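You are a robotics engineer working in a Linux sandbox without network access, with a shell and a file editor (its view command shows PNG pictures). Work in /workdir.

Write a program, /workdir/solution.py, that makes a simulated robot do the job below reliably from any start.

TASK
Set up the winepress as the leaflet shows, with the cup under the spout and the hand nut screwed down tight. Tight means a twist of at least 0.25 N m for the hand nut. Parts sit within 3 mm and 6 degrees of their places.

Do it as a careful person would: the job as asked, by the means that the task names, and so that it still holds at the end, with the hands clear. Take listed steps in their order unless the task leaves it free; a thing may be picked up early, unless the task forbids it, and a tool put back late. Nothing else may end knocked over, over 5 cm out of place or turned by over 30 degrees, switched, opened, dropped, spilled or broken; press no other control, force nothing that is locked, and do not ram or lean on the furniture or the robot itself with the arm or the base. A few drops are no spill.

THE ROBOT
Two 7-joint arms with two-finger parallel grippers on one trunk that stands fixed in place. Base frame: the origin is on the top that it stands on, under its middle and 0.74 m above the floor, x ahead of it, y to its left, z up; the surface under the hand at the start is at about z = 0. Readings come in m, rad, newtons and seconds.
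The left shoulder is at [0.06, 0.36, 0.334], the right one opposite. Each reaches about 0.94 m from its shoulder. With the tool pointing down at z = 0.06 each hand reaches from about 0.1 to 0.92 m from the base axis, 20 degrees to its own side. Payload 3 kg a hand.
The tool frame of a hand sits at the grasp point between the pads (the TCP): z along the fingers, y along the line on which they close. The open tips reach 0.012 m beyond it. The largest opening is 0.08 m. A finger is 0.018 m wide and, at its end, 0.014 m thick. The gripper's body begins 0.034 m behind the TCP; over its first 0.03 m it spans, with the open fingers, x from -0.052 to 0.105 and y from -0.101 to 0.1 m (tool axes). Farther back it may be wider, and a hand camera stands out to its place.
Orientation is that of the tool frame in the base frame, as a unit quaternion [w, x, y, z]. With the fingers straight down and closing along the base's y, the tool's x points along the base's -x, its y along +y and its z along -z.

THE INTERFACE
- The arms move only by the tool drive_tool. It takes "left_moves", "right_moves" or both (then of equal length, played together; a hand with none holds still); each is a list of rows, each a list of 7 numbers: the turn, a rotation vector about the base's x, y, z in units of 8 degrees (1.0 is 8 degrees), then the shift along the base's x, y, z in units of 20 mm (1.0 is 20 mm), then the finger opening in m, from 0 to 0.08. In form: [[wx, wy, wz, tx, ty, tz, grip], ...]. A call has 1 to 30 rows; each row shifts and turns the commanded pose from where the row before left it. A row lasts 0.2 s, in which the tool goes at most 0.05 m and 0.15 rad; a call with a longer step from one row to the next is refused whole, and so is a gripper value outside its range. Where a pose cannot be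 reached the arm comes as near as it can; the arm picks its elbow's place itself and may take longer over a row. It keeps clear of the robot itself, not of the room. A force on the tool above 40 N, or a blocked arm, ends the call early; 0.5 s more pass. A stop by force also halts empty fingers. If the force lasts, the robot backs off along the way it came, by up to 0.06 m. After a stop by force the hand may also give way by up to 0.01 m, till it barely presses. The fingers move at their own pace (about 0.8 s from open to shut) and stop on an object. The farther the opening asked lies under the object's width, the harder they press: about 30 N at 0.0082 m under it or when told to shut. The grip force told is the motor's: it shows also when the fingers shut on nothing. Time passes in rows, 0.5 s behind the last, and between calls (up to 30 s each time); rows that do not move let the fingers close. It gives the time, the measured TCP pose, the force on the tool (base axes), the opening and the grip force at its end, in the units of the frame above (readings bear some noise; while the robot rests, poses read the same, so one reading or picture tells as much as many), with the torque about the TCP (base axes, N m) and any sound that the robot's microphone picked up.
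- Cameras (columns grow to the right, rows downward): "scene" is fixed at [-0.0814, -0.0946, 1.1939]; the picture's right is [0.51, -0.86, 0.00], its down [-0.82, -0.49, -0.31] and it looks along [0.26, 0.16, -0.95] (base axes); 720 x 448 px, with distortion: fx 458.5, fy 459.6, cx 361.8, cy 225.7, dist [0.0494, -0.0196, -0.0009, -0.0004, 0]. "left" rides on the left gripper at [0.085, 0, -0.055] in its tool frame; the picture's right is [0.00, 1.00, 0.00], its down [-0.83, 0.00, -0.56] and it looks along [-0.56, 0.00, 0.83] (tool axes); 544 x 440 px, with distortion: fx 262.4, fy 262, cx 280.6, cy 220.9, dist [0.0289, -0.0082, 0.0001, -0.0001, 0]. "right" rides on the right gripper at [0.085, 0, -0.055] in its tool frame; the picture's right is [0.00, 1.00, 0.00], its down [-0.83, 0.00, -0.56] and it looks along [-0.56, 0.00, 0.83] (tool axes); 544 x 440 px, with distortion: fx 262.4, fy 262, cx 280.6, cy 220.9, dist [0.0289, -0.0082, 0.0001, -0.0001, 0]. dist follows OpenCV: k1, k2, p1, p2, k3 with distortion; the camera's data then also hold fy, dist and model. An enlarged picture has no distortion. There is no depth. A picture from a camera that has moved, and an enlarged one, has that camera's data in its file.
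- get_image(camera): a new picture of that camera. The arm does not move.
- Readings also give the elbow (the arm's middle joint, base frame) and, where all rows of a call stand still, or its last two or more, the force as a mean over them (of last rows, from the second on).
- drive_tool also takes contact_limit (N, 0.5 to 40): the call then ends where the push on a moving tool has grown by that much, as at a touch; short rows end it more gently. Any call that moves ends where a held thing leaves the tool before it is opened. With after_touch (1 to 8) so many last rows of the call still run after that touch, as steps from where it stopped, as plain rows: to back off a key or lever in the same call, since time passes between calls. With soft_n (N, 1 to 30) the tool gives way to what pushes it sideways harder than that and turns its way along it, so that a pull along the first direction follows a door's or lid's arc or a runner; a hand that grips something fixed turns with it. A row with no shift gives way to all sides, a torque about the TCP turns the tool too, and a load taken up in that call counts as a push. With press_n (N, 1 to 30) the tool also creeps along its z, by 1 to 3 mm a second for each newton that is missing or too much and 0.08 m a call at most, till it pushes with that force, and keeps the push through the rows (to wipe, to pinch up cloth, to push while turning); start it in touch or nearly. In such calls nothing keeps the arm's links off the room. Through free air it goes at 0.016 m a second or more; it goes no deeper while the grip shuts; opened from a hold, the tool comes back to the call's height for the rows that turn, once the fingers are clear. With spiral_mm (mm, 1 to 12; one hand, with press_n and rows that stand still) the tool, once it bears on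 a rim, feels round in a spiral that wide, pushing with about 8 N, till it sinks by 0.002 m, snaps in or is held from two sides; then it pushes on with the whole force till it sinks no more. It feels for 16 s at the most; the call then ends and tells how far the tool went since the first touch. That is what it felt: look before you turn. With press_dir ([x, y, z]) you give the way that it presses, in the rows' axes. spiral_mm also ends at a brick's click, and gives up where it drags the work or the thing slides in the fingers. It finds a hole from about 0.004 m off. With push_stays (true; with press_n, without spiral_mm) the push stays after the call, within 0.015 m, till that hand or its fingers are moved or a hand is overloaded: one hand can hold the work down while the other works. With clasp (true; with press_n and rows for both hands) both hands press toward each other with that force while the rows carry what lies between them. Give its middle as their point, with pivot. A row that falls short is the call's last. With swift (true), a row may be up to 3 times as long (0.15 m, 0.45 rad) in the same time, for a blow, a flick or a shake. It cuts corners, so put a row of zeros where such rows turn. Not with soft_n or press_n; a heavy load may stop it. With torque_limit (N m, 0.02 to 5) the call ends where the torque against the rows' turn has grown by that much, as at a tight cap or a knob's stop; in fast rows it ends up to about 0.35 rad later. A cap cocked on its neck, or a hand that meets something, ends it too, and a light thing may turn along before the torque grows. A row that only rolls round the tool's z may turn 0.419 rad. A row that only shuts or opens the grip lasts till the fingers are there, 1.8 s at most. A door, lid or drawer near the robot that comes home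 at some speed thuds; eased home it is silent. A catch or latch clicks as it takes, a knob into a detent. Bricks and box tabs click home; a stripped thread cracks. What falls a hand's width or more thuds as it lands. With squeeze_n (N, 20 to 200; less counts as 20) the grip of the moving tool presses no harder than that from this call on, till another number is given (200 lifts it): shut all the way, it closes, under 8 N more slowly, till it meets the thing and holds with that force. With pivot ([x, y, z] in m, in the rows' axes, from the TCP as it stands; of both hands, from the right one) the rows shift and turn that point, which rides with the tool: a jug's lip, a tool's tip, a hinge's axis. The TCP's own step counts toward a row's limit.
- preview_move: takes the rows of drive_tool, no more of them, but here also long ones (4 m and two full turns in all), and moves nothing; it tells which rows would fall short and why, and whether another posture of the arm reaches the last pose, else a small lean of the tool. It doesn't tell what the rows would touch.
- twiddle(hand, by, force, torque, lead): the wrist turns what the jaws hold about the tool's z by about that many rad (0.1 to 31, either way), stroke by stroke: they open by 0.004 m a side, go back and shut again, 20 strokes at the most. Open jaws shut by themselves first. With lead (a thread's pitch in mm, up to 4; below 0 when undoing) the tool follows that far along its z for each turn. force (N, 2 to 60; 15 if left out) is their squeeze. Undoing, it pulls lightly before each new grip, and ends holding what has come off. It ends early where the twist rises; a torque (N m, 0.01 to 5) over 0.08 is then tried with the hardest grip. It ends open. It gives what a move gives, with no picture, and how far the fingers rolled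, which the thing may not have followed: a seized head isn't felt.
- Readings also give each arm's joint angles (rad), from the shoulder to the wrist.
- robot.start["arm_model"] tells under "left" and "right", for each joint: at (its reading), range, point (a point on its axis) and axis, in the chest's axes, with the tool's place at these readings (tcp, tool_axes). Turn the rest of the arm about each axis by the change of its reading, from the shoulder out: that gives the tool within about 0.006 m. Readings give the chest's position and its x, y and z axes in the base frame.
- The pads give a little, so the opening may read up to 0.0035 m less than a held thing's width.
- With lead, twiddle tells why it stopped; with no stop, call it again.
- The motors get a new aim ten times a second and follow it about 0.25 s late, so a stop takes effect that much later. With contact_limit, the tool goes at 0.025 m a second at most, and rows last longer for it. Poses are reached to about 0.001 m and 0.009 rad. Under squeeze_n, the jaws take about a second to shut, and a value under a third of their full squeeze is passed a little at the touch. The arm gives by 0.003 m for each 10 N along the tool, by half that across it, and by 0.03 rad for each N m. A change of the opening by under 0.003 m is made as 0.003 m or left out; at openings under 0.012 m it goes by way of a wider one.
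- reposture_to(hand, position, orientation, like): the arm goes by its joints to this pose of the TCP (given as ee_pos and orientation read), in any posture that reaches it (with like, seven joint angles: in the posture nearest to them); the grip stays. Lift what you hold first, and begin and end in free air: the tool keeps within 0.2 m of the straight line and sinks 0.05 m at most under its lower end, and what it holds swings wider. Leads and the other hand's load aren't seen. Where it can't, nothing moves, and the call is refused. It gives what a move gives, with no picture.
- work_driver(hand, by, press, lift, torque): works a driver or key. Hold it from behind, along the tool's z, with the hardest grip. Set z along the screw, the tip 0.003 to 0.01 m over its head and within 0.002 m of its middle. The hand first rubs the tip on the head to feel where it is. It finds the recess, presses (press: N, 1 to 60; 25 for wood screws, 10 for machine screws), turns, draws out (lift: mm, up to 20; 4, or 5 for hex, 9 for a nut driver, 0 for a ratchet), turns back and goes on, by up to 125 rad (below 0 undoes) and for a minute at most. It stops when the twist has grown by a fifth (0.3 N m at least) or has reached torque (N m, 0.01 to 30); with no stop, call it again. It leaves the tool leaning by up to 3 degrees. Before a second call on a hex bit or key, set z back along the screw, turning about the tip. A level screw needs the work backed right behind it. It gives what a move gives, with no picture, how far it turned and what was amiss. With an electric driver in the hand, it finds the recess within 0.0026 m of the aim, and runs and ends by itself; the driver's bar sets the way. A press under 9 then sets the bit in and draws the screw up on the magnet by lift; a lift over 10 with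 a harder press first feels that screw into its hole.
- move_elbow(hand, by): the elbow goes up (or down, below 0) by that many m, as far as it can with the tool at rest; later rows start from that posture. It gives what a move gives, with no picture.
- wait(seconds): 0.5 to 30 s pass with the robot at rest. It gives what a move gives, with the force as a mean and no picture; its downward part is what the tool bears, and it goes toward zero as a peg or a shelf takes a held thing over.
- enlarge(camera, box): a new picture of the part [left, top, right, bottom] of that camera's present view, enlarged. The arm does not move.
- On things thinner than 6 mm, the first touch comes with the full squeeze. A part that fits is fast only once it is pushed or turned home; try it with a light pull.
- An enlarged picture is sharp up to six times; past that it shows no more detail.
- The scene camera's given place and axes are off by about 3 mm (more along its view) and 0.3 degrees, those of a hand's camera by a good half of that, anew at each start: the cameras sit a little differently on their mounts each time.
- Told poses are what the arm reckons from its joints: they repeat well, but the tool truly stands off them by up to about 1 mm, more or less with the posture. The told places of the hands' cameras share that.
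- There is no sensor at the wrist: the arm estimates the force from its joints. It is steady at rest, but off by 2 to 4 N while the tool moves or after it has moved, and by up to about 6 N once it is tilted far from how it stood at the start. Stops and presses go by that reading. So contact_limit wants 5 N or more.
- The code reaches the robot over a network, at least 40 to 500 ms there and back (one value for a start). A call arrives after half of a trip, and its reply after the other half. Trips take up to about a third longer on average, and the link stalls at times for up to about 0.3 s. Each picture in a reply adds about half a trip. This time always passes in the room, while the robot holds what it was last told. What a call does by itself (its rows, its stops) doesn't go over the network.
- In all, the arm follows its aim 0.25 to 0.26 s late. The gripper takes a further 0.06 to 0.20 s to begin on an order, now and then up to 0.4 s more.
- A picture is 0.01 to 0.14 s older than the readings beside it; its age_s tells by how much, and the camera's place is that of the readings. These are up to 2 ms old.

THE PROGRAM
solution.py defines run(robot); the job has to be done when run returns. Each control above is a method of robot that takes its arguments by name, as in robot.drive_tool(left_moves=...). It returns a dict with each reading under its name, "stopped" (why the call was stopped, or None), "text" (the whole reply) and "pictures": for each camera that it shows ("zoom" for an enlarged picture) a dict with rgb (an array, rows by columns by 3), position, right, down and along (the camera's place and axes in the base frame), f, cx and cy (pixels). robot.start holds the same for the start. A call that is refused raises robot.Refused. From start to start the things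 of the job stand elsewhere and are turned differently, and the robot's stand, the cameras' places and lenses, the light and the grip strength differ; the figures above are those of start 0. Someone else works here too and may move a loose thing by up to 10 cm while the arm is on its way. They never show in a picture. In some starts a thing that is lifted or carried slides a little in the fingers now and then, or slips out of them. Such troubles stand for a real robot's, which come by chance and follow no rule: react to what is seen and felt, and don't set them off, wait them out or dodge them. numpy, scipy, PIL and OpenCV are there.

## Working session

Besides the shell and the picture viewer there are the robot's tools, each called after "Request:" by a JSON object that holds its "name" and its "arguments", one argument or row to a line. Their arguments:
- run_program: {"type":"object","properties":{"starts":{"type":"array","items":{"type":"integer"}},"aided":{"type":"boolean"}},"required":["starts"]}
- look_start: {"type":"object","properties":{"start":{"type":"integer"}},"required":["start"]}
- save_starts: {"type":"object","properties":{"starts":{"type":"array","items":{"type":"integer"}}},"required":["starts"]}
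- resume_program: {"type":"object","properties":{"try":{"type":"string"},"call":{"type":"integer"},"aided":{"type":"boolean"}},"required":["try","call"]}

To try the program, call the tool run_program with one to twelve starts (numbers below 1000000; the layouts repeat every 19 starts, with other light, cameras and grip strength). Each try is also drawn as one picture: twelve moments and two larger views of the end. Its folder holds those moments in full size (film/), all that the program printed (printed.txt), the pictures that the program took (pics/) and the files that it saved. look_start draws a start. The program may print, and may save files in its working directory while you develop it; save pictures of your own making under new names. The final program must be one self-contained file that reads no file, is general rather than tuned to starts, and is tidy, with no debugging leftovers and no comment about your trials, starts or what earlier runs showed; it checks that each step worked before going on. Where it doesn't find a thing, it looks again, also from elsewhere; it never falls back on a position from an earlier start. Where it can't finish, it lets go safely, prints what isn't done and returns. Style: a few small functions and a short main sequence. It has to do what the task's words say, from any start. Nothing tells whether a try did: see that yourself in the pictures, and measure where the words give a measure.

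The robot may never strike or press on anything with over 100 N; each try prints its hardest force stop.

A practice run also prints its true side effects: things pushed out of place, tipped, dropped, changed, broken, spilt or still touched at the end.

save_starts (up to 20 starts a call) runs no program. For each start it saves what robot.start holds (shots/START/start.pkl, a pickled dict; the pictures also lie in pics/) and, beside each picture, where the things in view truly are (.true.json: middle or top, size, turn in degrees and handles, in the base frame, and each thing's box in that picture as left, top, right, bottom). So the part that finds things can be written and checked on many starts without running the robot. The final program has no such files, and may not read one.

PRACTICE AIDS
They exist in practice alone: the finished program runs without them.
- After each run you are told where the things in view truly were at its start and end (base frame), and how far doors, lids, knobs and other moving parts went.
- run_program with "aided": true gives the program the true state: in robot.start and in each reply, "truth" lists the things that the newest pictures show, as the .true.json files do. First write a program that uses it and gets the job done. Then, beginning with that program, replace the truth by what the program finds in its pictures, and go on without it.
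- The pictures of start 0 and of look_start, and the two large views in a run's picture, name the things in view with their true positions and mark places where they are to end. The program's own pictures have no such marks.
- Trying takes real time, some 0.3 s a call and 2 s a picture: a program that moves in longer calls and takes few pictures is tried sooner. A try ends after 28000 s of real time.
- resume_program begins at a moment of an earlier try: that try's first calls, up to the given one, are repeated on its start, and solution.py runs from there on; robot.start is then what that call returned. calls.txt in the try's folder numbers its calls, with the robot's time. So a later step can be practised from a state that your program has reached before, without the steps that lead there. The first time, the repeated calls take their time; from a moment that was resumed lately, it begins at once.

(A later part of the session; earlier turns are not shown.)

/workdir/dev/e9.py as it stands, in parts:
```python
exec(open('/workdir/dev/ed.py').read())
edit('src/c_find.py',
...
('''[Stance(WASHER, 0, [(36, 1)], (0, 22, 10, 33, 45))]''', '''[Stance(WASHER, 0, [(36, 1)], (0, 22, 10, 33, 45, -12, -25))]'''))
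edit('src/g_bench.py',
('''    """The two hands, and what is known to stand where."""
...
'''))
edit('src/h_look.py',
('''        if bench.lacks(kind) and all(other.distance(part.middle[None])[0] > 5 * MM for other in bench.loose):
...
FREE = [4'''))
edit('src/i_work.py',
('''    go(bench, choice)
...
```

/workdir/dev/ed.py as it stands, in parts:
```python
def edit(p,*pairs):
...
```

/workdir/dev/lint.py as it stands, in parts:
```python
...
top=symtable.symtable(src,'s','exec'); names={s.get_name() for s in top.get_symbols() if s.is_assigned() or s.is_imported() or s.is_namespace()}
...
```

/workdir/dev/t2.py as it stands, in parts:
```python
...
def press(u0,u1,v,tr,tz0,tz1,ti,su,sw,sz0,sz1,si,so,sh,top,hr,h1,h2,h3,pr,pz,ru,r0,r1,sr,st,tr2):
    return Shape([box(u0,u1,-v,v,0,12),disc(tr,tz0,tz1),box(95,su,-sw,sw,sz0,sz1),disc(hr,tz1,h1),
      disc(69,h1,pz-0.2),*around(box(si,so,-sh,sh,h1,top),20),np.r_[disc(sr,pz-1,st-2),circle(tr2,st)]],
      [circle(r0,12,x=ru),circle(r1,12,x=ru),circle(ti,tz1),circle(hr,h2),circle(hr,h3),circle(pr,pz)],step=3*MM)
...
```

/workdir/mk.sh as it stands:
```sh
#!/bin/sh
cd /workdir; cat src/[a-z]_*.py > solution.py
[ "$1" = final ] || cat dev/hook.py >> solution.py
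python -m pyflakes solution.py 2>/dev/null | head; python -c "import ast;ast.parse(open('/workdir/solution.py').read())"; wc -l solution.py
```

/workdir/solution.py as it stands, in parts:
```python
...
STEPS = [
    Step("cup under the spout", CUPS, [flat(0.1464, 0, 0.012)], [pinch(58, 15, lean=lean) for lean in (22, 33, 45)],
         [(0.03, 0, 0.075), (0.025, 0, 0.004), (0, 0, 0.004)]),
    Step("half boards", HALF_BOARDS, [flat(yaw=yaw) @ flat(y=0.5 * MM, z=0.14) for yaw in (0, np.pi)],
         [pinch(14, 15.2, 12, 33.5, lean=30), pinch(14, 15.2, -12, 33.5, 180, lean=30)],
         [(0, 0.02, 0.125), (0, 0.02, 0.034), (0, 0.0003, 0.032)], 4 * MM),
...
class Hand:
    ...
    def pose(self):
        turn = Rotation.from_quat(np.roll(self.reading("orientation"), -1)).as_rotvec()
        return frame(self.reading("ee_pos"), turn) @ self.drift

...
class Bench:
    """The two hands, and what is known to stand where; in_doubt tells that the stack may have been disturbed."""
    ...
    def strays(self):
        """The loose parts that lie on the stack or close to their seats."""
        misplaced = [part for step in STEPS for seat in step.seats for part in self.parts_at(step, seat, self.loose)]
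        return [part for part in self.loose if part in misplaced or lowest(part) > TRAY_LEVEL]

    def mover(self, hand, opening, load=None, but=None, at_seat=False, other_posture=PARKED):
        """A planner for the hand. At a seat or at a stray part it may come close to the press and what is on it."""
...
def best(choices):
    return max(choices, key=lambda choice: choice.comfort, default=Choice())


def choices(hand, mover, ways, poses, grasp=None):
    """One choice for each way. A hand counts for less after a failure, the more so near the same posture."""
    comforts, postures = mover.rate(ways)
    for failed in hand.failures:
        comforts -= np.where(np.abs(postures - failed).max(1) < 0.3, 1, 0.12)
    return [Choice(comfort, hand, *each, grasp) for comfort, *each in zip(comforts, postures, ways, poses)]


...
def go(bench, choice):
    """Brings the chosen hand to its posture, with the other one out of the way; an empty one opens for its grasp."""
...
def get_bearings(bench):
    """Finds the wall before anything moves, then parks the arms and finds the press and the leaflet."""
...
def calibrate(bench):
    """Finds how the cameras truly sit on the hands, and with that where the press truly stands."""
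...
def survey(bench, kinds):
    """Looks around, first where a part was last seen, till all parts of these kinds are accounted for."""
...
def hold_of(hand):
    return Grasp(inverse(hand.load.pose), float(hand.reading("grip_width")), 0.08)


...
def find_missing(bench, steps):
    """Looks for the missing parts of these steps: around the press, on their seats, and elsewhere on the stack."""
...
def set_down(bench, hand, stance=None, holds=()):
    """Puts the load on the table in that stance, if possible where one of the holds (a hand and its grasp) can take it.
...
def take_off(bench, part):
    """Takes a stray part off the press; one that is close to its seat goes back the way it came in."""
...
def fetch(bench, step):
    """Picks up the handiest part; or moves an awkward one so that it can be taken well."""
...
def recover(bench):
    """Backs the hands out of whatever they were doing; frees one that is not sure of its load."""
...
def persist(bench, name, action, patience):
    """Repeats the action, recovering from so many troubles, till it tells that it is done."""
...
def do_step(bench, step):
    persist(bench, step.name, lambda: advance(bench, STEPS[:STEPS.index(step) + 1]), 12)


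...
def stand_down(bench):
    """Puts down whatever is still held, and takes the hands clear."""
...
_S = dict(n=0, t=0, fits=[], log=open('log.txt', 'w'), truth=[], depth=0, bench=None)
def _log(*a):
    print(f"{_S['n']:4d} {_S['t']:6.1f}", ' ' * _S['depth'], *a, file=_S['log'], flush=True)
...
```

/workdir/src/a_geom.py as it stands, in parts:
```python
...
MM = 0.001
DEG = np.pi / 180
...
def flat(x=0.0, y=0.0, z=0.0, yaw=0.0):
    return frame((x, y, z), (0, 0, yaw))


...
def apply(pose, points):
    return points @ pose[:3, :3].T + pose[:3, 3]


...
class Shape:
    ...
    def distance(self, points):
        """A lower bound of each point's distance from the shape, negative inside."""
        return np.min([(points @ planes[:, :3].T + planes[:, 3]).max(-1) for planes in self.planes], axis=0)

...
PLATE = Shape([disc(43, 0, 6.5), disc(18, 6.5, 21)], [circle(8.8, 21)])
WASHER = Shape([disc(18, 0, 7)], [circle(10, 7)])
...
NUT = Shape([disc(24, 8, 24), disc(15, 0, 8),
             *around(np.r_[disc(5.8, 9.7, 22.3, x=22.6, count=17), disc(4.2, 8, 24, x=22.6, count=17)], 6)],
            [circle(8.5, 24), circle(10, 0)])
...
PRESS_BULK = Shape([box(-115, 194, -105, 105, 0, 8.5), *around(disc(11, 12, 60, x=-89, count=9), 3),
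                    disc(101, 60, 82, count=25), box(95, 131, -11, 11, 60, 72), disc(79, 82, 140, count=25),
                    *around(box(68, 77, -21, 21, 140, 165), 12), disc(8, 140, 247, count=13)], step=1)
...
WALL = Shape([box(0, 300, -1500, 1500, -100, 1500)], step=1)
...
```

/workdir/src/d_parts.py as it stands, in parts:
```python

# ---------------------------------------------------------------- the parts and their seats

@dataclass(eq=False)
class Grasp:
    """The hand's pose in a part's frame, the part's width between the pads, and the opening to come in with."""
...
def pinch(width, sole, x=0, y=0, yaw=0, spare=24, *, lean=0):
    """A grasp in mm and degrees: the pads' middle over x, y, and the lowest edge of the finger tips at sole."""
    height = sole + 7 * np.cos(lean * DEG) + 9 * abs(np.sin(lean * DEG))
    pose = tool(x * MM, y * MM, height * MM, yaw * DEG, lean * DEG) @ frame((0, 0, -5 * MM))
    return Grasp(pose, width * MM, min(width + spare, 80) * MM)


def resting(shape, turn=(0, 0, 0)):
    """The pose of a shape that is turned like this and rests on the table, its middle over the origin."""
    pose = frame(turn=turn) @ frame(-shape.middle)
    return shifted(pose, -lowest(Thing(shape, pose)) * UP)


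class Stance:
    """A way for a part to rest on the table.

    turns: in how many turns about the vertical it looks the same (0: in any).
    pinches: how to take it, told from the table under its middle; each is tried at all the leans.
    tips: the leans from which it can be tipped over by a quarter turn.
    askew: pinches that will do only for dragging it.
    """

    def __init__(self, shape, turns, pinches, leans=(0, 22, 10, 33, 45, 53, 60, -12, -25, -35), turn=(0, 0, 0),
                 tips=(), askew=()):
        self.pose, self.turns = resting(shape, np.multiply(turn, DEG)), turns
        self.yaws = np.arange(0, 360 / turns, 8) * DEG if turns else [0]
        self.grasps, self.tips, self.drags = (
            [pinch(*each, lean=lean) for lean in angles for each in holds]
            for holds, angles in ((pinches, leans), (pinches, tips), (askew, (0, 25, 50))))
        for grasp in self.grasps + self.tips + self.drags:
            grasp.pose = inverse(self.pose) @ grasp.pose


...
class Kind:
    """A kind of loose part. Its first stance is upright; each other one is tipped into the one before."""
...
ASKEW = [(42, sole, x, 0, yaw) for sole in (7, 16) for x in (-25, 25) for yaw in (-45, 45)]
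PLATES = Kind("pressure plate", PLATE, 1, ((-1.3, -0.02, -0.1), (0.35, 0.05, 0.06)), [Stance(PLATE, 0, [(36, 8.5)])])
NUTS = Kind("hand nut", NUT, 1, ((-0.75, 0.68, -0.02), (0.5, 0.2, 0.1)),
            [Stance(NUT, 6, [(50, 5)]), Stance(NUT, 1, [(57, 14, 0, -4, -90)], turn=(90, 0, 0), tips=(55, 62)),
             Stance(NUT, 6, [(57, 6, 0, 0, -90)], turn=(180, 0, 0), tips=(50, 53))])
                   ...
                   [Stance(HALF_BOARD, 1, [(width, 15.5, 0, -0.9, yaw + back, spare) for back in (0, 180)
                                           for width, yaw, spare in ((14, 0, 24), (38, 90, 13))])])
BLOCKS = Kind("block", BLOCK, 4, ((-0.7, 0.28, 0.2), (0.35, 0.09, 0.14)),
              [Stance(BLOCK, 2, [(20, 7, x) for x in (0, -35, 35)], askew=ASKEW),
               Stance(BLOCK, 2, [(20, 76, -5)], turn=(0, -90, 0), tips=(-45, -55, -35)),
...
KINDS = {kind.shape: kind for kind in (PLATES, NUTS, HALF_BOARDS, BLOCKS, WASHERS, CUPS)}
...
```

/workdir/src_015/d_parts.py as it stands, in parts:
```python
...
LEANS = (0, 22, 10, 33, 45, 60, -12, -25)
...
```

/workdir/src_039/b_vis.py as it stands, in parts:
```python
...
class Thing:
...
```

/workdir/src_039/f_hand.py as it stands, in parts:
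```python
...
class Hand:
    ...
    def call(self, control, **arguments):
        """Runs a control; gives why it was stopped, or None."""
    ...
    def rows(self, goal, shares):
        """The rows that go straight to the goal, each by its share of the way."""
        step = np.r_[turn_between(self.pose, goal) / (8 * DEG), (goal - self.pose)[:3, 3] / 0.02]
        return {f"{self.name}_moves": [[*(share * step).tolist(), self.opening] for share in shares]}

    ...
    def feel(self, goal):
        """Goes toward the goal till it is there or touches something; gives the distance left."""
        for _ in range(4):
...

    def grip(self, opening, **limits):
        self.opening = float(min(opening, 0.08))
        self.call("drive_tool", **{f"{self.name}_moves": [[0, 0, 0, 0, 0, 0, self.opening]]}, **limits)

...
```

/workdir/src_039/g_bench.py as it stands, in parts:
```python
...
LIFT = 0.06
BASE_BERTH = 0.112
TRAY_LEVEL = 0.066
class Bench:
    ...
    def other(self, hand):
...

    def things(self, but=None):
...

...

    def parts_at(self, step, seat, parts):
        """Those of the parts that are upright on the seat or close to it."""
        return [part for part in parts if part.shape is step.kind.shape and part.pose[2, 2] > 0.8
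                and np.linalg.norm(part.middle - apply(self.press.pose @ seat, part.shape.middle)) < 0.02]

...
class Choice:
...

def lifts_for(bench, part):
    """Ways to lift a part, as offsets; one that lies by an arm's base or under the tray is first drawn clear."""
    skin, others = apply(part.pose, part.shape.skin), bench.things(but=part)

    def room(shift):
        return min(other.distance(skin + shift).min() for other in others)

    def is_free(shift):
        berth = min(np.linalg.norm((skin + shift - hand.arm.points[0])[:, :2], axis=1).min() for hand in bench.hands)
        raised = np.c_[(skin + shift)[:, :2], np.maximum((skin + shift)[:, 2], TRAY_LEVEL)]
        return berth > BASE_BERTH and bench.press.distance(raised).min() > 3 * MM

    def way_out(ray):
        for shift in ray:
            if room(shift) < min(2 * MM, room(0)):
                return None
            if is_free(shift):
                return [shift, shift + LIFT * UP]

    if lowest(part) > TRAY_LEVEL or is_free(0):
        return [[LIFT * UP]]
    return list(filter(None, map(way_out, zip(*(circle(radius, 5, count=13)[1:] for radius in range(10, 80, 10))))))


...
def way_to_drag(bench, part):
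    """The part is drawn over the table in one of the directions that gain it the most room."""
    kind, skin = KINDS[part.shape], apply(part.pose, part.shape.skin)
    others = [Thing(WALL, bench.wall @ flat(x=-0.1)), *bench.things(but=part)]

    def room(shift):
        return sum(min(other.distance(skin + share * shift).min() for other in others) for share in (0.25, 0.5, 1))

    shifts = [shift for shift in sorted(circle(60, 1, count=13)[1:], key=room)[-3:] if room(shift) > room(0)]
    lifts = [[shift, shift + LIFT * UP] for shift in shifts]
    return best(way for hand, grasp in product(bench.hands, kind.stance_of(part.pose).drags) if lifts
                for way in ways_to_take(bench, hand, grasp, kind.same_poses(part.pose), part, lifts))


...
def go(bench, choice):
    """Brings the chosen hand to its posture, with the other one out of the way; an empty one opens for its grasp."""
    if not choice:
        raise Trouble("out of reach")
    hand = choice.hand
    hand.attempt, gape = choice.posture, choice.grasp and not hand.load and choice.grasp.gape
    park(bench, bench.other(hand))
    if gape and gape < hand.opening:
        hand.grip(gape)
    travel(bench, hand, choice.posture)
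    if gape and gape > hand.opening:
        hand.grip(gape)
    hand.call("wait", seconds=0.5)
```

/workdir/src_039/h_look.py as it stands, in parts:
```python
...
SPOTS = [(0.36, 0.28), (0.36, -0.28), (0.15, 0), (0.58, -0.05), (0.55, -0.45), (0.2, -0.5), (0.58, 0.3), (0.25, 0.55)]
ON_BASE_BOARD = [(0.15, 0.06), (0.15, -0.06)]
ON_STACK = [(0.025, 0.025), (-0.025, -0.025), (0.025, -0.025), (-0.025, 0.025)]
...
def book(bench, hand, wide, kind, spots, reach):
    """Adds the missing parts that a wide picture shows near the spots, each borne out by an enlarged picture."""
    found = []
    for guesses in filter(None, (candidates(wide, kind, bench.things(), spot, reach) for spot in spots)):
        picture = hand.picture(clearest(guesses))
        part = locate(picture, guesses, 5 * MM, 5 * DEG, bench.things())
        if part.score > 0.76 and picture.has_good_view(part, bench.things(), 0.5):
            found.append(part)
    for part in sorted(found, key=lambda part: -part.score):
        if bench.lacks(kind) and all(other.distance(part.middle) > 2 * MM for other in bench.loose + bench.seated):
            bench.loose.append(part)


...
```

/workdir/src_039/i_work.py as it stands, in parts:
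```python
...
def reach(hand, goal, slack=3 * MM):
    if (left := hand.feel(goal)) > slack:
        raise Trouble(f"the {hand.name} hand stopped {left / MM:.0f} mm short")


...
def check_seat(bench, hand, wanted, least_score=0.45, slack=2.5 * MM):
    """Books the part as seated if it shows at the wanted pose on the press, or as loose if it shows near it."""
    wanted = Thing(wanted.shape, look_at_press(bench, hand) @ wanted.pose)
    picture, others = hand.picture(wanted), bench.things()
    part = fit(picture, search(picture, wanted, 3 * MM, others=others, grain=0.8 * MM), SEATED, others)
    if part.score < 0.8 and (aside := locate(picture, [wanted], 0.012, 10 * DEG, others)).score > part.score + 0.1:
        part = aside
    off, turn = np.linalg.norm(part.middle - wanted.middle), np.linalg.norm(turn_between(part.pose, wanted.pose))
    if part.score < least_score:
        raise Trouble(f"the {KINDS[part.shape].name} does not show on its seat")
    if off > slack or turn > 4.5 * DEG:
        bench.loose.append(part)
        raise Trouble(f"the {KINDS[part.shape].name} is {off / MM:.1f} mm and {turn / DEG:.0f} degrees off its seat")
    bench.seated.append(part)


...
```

```bash
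cd /workdir && cat dev/board.py; cat dev/drop.py; diff -r src src_039 | head -30
```

```text
# ---- dev: let parts go over the base board's open end, then have them found and taken again
def _board(robot):
    bench = Bench(robot)
    get_bearings(bench); calibrate(bench); survey(bench, KINDS.values())
    do_step(bench, STEPS[0])
    rng = np.random.default_rng(int(abs(bench.press.pose[0, 3]) * 1e6))
    for step in (STEPS[2], STEPS[5], STEPS[6], STEPS[4]):
        kind = step.kind
        try:
            def take():
                if any(h.load for h in bench.hands): return True
                survey(bench, [kind])
                if bench.lacks(kind): raise Stuck('not found')
                if kind is BLOCKS:
                    near = min((p for p in bench.loose if p.shape is BLOCK), key=lambda p: np.linalg.norm(p.middle[:2] - spot))
                    rest = [p for p in bench.loose if p.shape is BLOCK and p is not near]
                    if dropped and not any(way_to_take(bench, h, g, near).comfort > -0.2 for h in bench.hands for g in step.grasps) or kind.stance_of(near.pose) is not kind.stances[0]:
                        return shift_part(bench, [near], list(product(bench.hands, step.grasps)))
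                    if dropped: return pick(bench, best(way_to_take(bench, h, g, near) for h in bench.hands for g in step.grasps), near)
                fetch(bench, step, step.seats)
            dropped, spot = False, np.zeros(2)
            persist(bench, 'take', take, 6)
            hand = next(h for h in bench.hands if h.load)
            hold = hold_of(hand); hold.gape = hold.width + 0.012
            poses = [bench.press.pose @ flat(rng.uniform(0.12, 0.175), rng.choice([-1, 1]) * rng.uniform(0.055, 0.085), 0.03, rng.uniform(0, 7)) for _ in range(200)]
            poses = [p for p in poses if min(o.distance(apply(shifted(p, z * UP), kind.shape.skin)).min() for o in [bench.press, *bench.seated] for z in (0, 0.03, 0.06)) > 4 * MM][:40]
            ways = [w for w in ways_to_take(bench, hand, hold, poses) if w.comfort > 0.3] if poses else []
            if not ways:
                print('no place for', kind.name); set_down(bench, hand); continue
            choice = ways[0]
            choice.posture = hand.arm.solve(choice.posture[None], choice.way[-1][None], 8)[0][0]
            go(bench, choice); venture(hand, choice.way[1])
            _log('DROP', kind.name, _show(inverse(bench.press.pose) @ hand.held.pose))
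            spot = hand.held.middle[:2]; bench.last_seen = [hand.pose[:2, 3]]; dropped = True
            let_go(hand, 0.012)
            persist(bench, 'back', take, 8)
            print('recovered', kind.name)
            set_down(bench, next(h for h in bench.hands if h.load))
        except (Stuck, Trouble, StopIteration) as e: print('failed', kind.name, e); recover(bench)
    stand_down(bench)
_run = _board

# ---- dev: drop each part once on its way
_D = dict(done=set(), rng=None)
_deliver = deliver
def deliver(bench, hand, step, seats):
    key = step.name, len(seats)
    if _D['rng'] is None: _D['rng'] = np.random.default_rng(int(abs(hand.pose[0, 3]) * 1e6))
    if key in _D['done']: return _deliver(bench, hand, step, seats)
    _D['done'].add(key)
    way = best(way_to_seat(bench, hand, hold_of(hand), step, seat) for seat in seats)
    if not way: return _deliver(bench, hand, step, seats)
    route = bench.mover(hand, hand.reading("grip_width"), hand.load).route(hand.posture, way.posture, bench.floor)
    if route is None: return _deliver(bench, hand, step, seats)
    Q = np.concatenate([np.linspace(a, b, 40) for a, b in zip([hand.posture, *route], route)])
    P = hand.arm.forward(Q)[0][:, :3, 3]; L = np.r_[0, np.cumsum(np.linalg.norm(np.diff(P, axis=0), axis=1))]
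    ok = np.linalg.norm((P - bench.press.pose[:3, 3])[:, :2], axis=1) > 0.15
    n = np.argmin(ok) if not ok.all() else len(ok)
    i = np.searchsorted(L, _D['rng'].uniform(0.3, 1) * min(0.25, L[max(n - 1, 0)]))
    if i > 1: travel(bench, hand, Q[i])
    _log('DROP', step.name, _show(hand.held.pose))
    hand.grip(hand.reading('grip_width') + 0.004); hand.grip(0)
    _log('NOT DROPPED')
diff -r src/a_geom.py src_039/a_geom.py
189,191c189,191
< PRESS_BULK = Shape([box(-115, 194, -105, 105, 0, 8.5), *around(disc(11, 12, 60, x=-89, count=9), 3),
<                     disc(101, 60, 82, count=25), box(95, 131, -11, 11, 60, 72), disc(79, 82, 140, count=25),
<                     *around(box(68, 77, -21, 21, 140, 165), 12), disc(8, 140, 247, count=13)], step=1)
---
> PRESS_BULK = Shape([box(-115, 194, -105, 105, 0, 8.5), disc(101, 12, 82, count=25), box(95, 131, -11, 11, 60, 72),
>                     disc(79, 82, 140, count=25), *around(box(68, 77, -21, 21, 140, 165), 12),
>                     disc(8, 140, 247, count=13)], step=1)
diff -r src/d_parts.py src_039/d_parts.py
35c35
<     def __init__(self, shape, turns, pinches, leans=(0, 22, 10, 33, 45, 53, 60, -12, -25, -35), turn=(0, 0, 0),
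---
>     def __init__(self, shape, turns, pinches, leans=(0, 22, 10, 33, 45, 60, -12, -25), turn=(0, 0, 0),
77c77,78
< WASHERS = Kind("washer", WASHER, 1, ((-0.2, 0.17, 0.56), (0.4, 0.08, 0.13)), [Stance(WASHER, 0, [(36, 1)])])
---
> WASHERS = Kind("washer", WASHER, 1, ((-0.2, 0.17, 0.56), (0.4, 0.08, 0.13)),
>                [Stance(WASHER, 0, [(36, 1)], (0, 22, 10, 33, 45, -12, -25))])
```

```bash
cd /workdir && export OMP_NUM_THREADS=1 OPENBLAS_NUM_THREADS=1 && python - <<'E'
exec(open('/workdir/dev/ed.py').read())
edit('src/d_parts.py',
('''    askew: pinches that will do only for dragging it.
''','''    drags: pinches that will do only for dragging it; with no width, the shut fingers bear on its top.
'''),
(('    def __init__(self, shape, turns, pinches, leans','        for grasp in self.grasps + self.tips'),'''    def __init__(self, shape, turns, pinches, turn=(0, 0, 0), tips=(), drags=()):
        self.pose, self.turns = resting(shape, np.multiply(turn, DEG)), turns
        self.yaws = np.arange(0, 360 / turns, 8) * DEG if turns else [0]
        self.grasps, self.tips, self.drags = (
            [pinch(*each, lean=lean) for lean in leans for each in holds]
            for holds, leans in ((pinches, LEANS), (pinches, tips), (drags, (0, 25, 45, 55))))
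'''),
('''@dataclass(eq=False)
class Grasp:''','''LEANS = (0, 22, 10, 33, 45, 53, 60, -12, -25, -35)


@dataclass(eq=False)
class Grasp:'''),
('''# ---------------------------------------------------------------- the parts and their seats

''','''# ---------------------------------------------------------------- the parts and their seats

'''),
('''PLATES = Kind("pressure plate", PLATE, 1, ((-1.3, -0.02, -0.1), (0.35, 0.05, 0.06)), [Stance(PLATE, 0, [(36, 8.5)])])''',
'''RIM = [(0, 14, x, y, yaw, 0) for x, y, yaw in ((57, -22, 0), (36, 10, 45), (0, 23, 90), (-36, 10, 135), (-57, -22, 180),
                                               (-27, -24, 270), (27, -24, 270))]
PLATES = Kind("pressure plate", PLATE, 1, ((-1.3, -0.02, -0.1), (0.35, 0.05, 0.06)),
              [Stance(PLATE, 0, [(36, 8.5)], drags=[(0, 6.5, 33, 0, 0, 0)])])'''),
('''            [Stance(NUT, 6, [(50, 5)]), Stance(NUT, 1, [(57, 14, 0, -4, -90)], turn=(90, 0, 0), tips=(55, 62)),''',
'''            [Stance(NUT, 6, [(50, 5)], drags=[(0, 24, 14, 0, 0, 0)]),
             Stance(NUT, 1, [(57, 14, 0, -4, -90)], turn=(90, 0, 0), tips=(55, 62)),'''),
('''in ((14, 0, 24), (38, 90, 13))])])''','''in ((14, 0, 24), (38, 90, 13))], drags=RIM)])'''),
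('askew=ASKEW','drags=ASKEW'),
('''(0.4, 0.08, 0.13)), [Stance(WASHER, 0, [(36, 1)])])''','''(0.4, 0.08, 0.13)),
               [Stance(WASHER, 0, [(36, 1)], drags=[(0, 7, 11, 0, 0, 0)])])'''))
edit('src/f_hand.py',('''    def grip(self, opening''','''    def wipe(self, goal):
        """Bears down lightly on what lies under the finger tips, and draws it along to the goal."""
        self.call("drive_tool", **self.rows(goal, [0] * 6 + [0.05] * 20), press_n=8, press_dir=[0, 0, -1])

    def grip(self, opening'''))
edit('src/g_bench.py',
(('def lifts_for','    def way_out(ray)'),'''def room_after(bench, part, shift):
    """How far the part would be from everything else after the shift."""
    others = [Thing(WALL, bench.wall @ flat(x=-0.1)), Thing(PRESS_BULK, bench.press.pose), *bench.things(but=part)]
    return min(other.distance(apply(part.pose, part.shape.skin) + shift).min() for other in others)


def headroom_after(bench, part, shift):
    """How far it would be from lying under the tray or close by an arm's base, from where it cannot be lifted."""
    skin = apply(part.pose, part.shape.skin) + shift
    berth = min(np.linalg.norm((skin - hand.arm.points[0])[:, :2], axis=1).min() for hand in bench.hands)
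    return min(berth - BASE_BERTH, bench.press.distance(np.c_[skin[:, :2], np.maximum(skin[:, 2], TRAY_LEVEL)]).min())


def lifts_for(bench, part):
    """Ways to lift a part, as offsets; one that has no headroom is first drawn clear."""
    least_room = min(2 * MM, room_after(bench, part, 0))

'''),
('''            if room(shift) < min(2 * MM, room(0)):
                return None
            if is_free(shift):''','''            if room_after(bench, part, shift) < least_room:
                return None
            if headroom_after(bench, part, shift) > 3 * MM:'''),
('or is_free(0):','or headroom_after(bench, part, 0) > 3 * MM:'),
('BASE_BERTH = 0.112','BASE_BERTH = 0.109'),
(('''    kind, skin = KINDS[part.shape], apply(part.pose, part.shape.skin)
    others = [Thing(WALL''','    shifts = [shift for shift in sorted'),'''    kind = KINDS[part.shape]

    def room(shift):
        return (sum(room_after(bench, part, share * shift) for share in (0.25, 0.5, 1))
                + min(headroom_after(bench, part, shift), 0.03))

'''),
('''    hand.attempt, gape = choice.posture, choice.grasp and not hand.load and choice.grasp.gape
''','''    hand.attempt, gape = choice.posture, choice.grasp.gape if choice.grasp and not hand.load else hand.opening
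'''),
('if gape and gape < hand','if gape < hand'),('if gape and gape > hand','if gape > hand'),
('''    def parts_at(self''','''    def has_room_for(self, part):
        return all(other.distance(part.middle) > 0 for other in self.loose + self.seated)

    def parts_at(self'''))
edit('src/h_look.py',
('and all(other.distance(part.middle) > 2 * MM for other in bench.loose + bench.seated):','and bench.has_room_for(part):'),
('ON_BASE_BOARD = [(0.15, 0.06), (0.15, -0.06)]','ON_BASE_BOARD = [(x, side * y) for x, y in ((-0.085, 0.08), (0.07, 0.085), (0.15, 0.06)) for side in (1, -1)]'))
edit('src/i_work.py',
('    if part.score < least_score:','    if part.score < least_score or not bench.has_room_for(part):'),
('''    hand.feel(goal)
    hand.grip(choice.grasp.gape)''','''    if choice.grasp.width:
        hand.feel(goal)
    else:
        hand.wipe(goal)
    hand.grip(choice.grasp.gape)'''))
E
./mk.sh final; python dev/lint.py; (timeout 570 python dev/t73.py "[WASHERS,NUTS,PLATES]" > my/a.txt 2>&1 & timeout 570 python dev/t73.py "[BLOCKS,HALF_BOARDS]" > my/b.txt 2>&1; wait); cat my/a.txt my/b.txt
```

```text
1721 solution.py
unused top-level: []
unused methods: []
unused attrs: set()
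long fit 30
long tighten 29
long lines: []
suspicious: []
washer fail 7 of 40 [(95, 'B', 0, 206), (102, 'B', 13, 340), (103, 'B', 15, 121), (110, 'B', 12, 229), (110, 'B', 15, 111), (119, 'B', 13, 124), (127, 'T', 15, 104)]
hand nut fail 13 of 40 [(95, 'B', 12, 206), (99, 'B', 0, 26), (100, 'B', 3, 261), (101, 'B', 12, 336), (102, 'B', 3, 340), (103, 'B', 12, 121), (106, 'B', 13, 208), (110, 'B', 0, 111), (110, 'B', 12, 229), (116, 'B', 13, 222), (119, 'B', 13, 124), (123, 'B', 15, 317), (140, 'B', 15, 337)]
pressure plate fail 4 of 40 [(104, 'B', 13, 126), (110, 'B', 12, 235), (115, 'B', 12, 243), (119, 'B', 13, 124)]
block fail 8 of 40 [(96, 'B', 12, 259), (99, 'B', 0, 334), (105, 'B', 3, 115), (105, 'B', 13, 114), (110, 'B', 15, 111), (121, 'B', 15, 27), (123, 'B', 3, 317), (126, 'B', 15, 311)]
half board fail 8 of 40 [(101, 'B', 3, 336), (104, 'B', 13, 126), (108, 'B', 3, 110), (110, 'B', 12, 229), (110, 'B', 15, 111), (119, 'B', 12, 124), (122, 'B', 12, 228), (126, 'B', 13, 129)]
```

```bash
cd /workdir && ./mk.sh && cat > dev/rim.py <<'E'


# ---- dev: let parts go beside the tray's rim, then have them found and taken again
def _rim(robot):
    bench = Bench(robot)
    get_bearings(bench); calibrate(bench); survey(bench, KINDS.values())
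    do_step(bench, STEPS[0])
    rng = np.random.default_rng(int(abs(bench.press.pose[0, 3]) * 1e7))
    for step in (STEPS[5], STEPS[6], STEPS[4], STEPS[2], STEPS[1]):
        kind = step.kind
        def take():
            if any(h.load for h in bench.hands): return True
            if not bench.strays(): find_missing(bench, [step])
            if [p for p in bench.strays() if p.shape is kind.shape]: take_off(bench, [p for p in bench.strays() if p.shape is kind.shape][0])
            else: fetch(bench, step)
        try:
            persist(bench, 'take', take, 6)
            rest = [p for p in bench.loose if p.shape is kind.shape]
            bench.fixed += rest; bench.loose = [p for p in bench.loose if p not in rest]; kind.count = 1
            for rep in range(2):
                hand = next(h for h in bench.hands if h.load)
                hold = hold_of(hand); hold.gape = hold.width + 0.012
                a, r = rng.uniform(0, 2 * np.pi), 0.1 + kind.shape.radius * rng.uniform(0.4, 0.9) + rng.uniform(0, 0.012)
                poses = [bench.press.pose @ flat(r * np.cos(a), r * np.sin(a), 0.17, y) @ kind.stances[0].pose for y in np.arange(0, 6.28, 0.4)]
                choice = best(choices(hand, bench.mover(hand, hold.gape, hand.load), [[p @ hold.pose] for p in poses], poses))
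                if not choice: continue
                go(bench, choice)
                _log('DROP', kind.name, round(r * 1000), round(np.degrees(a)))
                bench.last_seen = [hand.pose[:2, 3]]
                hand.load = None; hand.grip(hold.gape); hand.call('wait', seconds=2)
                t0 = _S['t']
                persist(bench, 'back', take, 8)
                print('recovered', kind.name, round(r * 1000), round(np.degrees(a)), 'in %.0f s' % (_S['t'] - t0))
            set_down(bench, next(h for h in bench.hands if h.load))
        except (Stuck, Trouble, StopIteration) as e:
            print('FAILED', kind.name, e); recover(bench)
            for h in bench.hands:
                if h.load:
                    with suppress(Trouble): set_down(bench, h)
            bench.loose = [p for p in bench.loose if p.shape is not kind.shape]; kind.count = 0
    stand_down(bench)
_run = _rim
E
cat dev/rim.py >> solution.py
```

```text
1795 solution.py
```

Request:
{"name": "run_program", "arguments": {
  "starts": [0,3,5,15],
  "aided": true
}}

```text
start 0: the program ran to its end; ended at 2171 s after 996 calls; force stops 0; side effects: gp board0 was dropped, not set down; gp plate was dropped, not set down; gp nut was dropped, not set down; picture: runs/041_start0/film.png
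truly, at the start (base frame, m): half board middle [0.229, 0.327, 0.015], turned 161.0 degrees; notched block middle [0.237, -0.387, 0.013], turned 15.0 degrees; notched block middle [0.174, -0.176, 0.013], turned -133.0 degrees; half board middle [0.395, 0.409, 0.015], turned -84.0 degrees; notched block middle [0.186, -0.008, 0.013], turned -121.0 degrees; notched block middle [0.313, -0.257, 0.013], turned -47.0 degrees; pressure plate middle [0.501, 0.234, 0.011], turned -69.0 degrees; thick washer middle [0.505, 0.411, 0.012], turned -87.0 degrees; enamel cup middle [0.642, 0.068, 0.02], turned 127.0 degrees; hand nut middle [0.183, 0.176, 0.012], turned -128.0 degrees; peg rest middle [0.505, 0.411, 0.007], turned -87.0 degrees; leaflet middle [0.694, 0.404, 0.133], turned -86.0 degrees
truly, at the end (base frame, m): half board middle [0.441, -0.4, 0.015], turned -180.0 degrees; notched block middle [0.237, -0.387, 0.013], turned 15.0 degrees; notched block middle [0.53, -0.029, 0.013], turned -98.0 degrees; half board middle [0.395, 0.409, 0.015], turned -84.0 degrees; notched block middle [0.186, -0.008, 0.013], turned -121.0 degrees; notched block middle [0.312, -0.258, 0.013], turned -46.0 degrees; pressure plate middle [0.39, 0.25, 0.011], turned 152.0 degrees; thick washer middle [0.589, -0.149, 0.004], turned 69.0 degrees; enamel cup middle [0.396, -0.097, 0.032], turned 143.0 degrees; hand nut middle [0.438, -0.25, 0.012], turned -150.0 degrees
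back: the right hand stopped 8 mm short
back: the left hand stopped 6 mm short
recovered washer 123 52 in 97 s
recovered washer 126 308 in 166 s
recovered hand nut 118 321 in 171 s
recovered hand nut 123 182 in 134 s
recovered pressure plate 150 63 in 39 s
recovered pressure plate 141 216 in 36 s
recovered block 130 184 in 202 s
FAILED block no block was found
recovered half board 167 308 in 28 s
recovered half board 154 327 in 292 s

start 3: the program ran to its end; ended at 1548 s after 964 calls; force stops 0; side effects: gp board1 was dropped, not set down; gp plate was dropped, not set down; gp nut was dropped, not set down; gp board0 was dropped, not set down; picture: runs/041_start3/film.png
truly, at the start (base frame, m): half board middle [0.362, 0.403, 0.015], turned -38.0 degrees; notched block middle [0.244, -0.389, 0.013], turned 38.0 degrees; notched block middle [0.301, -0.526, 0.013], turned -4.0 degrees; half board middle [0.611, -0.093, 0.015], turned -149.0 degrees; notched block middle [0.193, -0.097, 0.013], turned 151.0 degrees; notched block middle [0.375, -0.332, 0.013], turned -91.0 degrees; pressure plate middle [0.375, 0.184, 0.011], turned 64.0 degrees; thick washer middle [0.487, 0.186, 0.012], turned -70.0 degrees; enamel cup middle [0.231, -0.227, 0.02], turned -5.0 degrees; hand nut middle [0.244, 0.075, 0.012], turned -166.0 degrees; leaflet middle [0.67, 0.245, 0.133], turned -85.0 degrees; peg rest middle [0.487, 0.186, 0.007], turned -70.0 degrees
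truly, at the end (base frame, m): 
back: the left hand stopped 26 mm short
back: the left hand stopped 26 mm short
back: the left hand stopped 26 mm short
back: the left hand stopped 22 mm short
back: the left hand stopped 26 mm short
back: the left hand stopped 26 mm short
back: the left hand stopped 26 mm short
back: reposture_to was refused: it found no way there; nothing moved
FAILED washer back: too many tries
back: the right hand stopped 7 mm short
back: the right hand stopped 8 mm short
back: the right hand stopped 7 mm short
back: the right hand stopped 7 mm short
back: the right hand stopped 7 mm short
back: out of reach
back: the right hand stopped 6 mm short
back: the hand nut slipped in the left hand and fell
FAILED hand nut back: too many tries
recovered pressure plate 141 287 in 25 s
FAILED pressure plate no pressure plate was found
take: the block is no longer where it was
recovered block 144 322 in 64 s
recovered block 126 273 in 158 s
recovered half board 140 2 in 26 s
recovered half board 162 34 in 20 s

start 5: the program ran to its end; ended at 1692 s after 897 calls; force stops 0; side effects: gp plate was dropped, not set down; gp board1 was dropped, not set down; gp nut was dropped, not set down; picture: runs/041_start5/film.png
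truly, at the start (base frame, m): half board middle [0.387, 0.395, 0.015], turned 150.0 degrees; notched block middle [0.129, 0.125, 0.013], turned -83.0 degrees; notched block middle [0.33, -0.341, 0.013], turned 66.0 degrees; half board middle [0.485, 0.222, 0.015], turned -165.0 degrees; notched block middle [0.074, -0.123, 0.013], turned -30.0 degrees; notched block middle [0.199, -0.23, 0.013], turned 54.0 degrees; pressure plate middle [0.418, -0.127, 0.011], turned 107.0 degrees; thick washer middle [0.584, 0.155, 0.012], turned -166.0 degrees; enamel cup middle [0.328, -0.219, 0.02], turned -168.0 degrees; hand nut middle [0.698, 0.278, 0.012], turned 22.0 degrees; leaflet middle [0.749, 0.083, 0.133], turned -137.0 degrees; peg rest middle [0.584, 0.155, 0.007], turned -166.0 degrees
truly, at the end (base frame, m): half board middle [0.387, 0.395, 0.015], turned 150.0 degrees; notched block middle [0.291, 0.3, 0.01], turned 0.0 degrees; notched block middle [0.33, -0.341, 0.013], turned 66.0 degrees; half board middle [0.194, 0.102, 0.022], turned 50.0 degrees; notched block middle [0.074, -0.123, 0.013], turned -30.0 degrees; notched block middle [0.199, -0.23, 0.013], turned 54.0 degrees; pressure plate middle [0.601, 0.13, 0.013], turned 153.0 degrees; thick washer middle [0.416, -0.042, 0.004], turned 104.0 degrees; enamel cup middle [0.211, -0.065, 0.032], turned 77.0 degrees; hand nut middle [0.541, 0.35, 0.012], turned -150.0 degrees
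recovered washer 122 27 in 221 s
back: out of reach
back: out of reach
back: out of reach
back: out of reach
back: out of reach
back: out of reach
back: out of reach
back: out of reach
FAILED washer back: too many tries
back: the left hand stopped 6 mm short
back: the right hand stopped 6 mm short
back: the right hand stopped 8 mm short
recovered hand nut 124 196 in 225 s
back: the hand nut slipped in the right hand and fell
recovered hand nut 119 123 in 156 s
FAILED pressure plate no pressure plate was found
recovered block 138 44 in 120 s
back: reposture_to was refused: it found no way there; nothing moved
recovered block 138 197 in 83 s
back: out of reach
back: out of reach
back: out of reach
back: out of reach
back: out of reach
back: out of reach
back: out of reach
back: out of reach
FAILED half board back: too many tries

start 15: the program ran to its end; ended at 3482 s after 1881 calls; force stops 1, the hardest at 40 N; side effects: gp plate was dropped, not set down; gp board0 was dropped, not set down; gp nut was dropped, not set down; picture: runs/041_start15/film.png
truly, at the start (base frame, m): half board middle [0.141, 0.043, 0.015], turned 21.0 degrees; notched block middle [0.307, -0.422, 0.013], turned -53.0 degrees; notched block middle [0.44, -0.495, 0.013], turned -165.0 degrees; half board middle [0.354, 0.061, 0.015], turned 149.0 degrees; notched block middle [0.202, -0.197, 0.013], turned -149.0 degrees; pressure plate middle [0.525, 0.04, 0.011], turned -90.0 degrees; thick washer middle [0.53, 0.131, 0.012], turned -91.0 degrees; enamel cup middle [0.626, -0.32, 0.02], turned 2.0 degrees; hand nut middle [0.384, 0.183, 0.012], turned -84.0 degrees; leaflet middle [0.695, 0.122, 0.133], turned -94.0 degrees
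truly, at the end (base frame, m): 
cup under the spout: the cup is no longer where it was
recovered washer 126 263 in 85 s
back: out of reach
back: out of reach
back: out of reach
back: out of reach
back: out of reach
back: out of reach
back: out of reach
back: out of reach
FAILED washer back: too many tries
recovered hand nut 119 173 in 102 s
recovered hand nut 131 256 in 176 s
back: out of reach
back: out of reach
FAILED pressure plate no pressure plate was found
back: the right hand stopped 26 mm short
recovered block 139 222 in 118 s
recovered block 158 66 in 111 s
FAILED half board no half board was found
```

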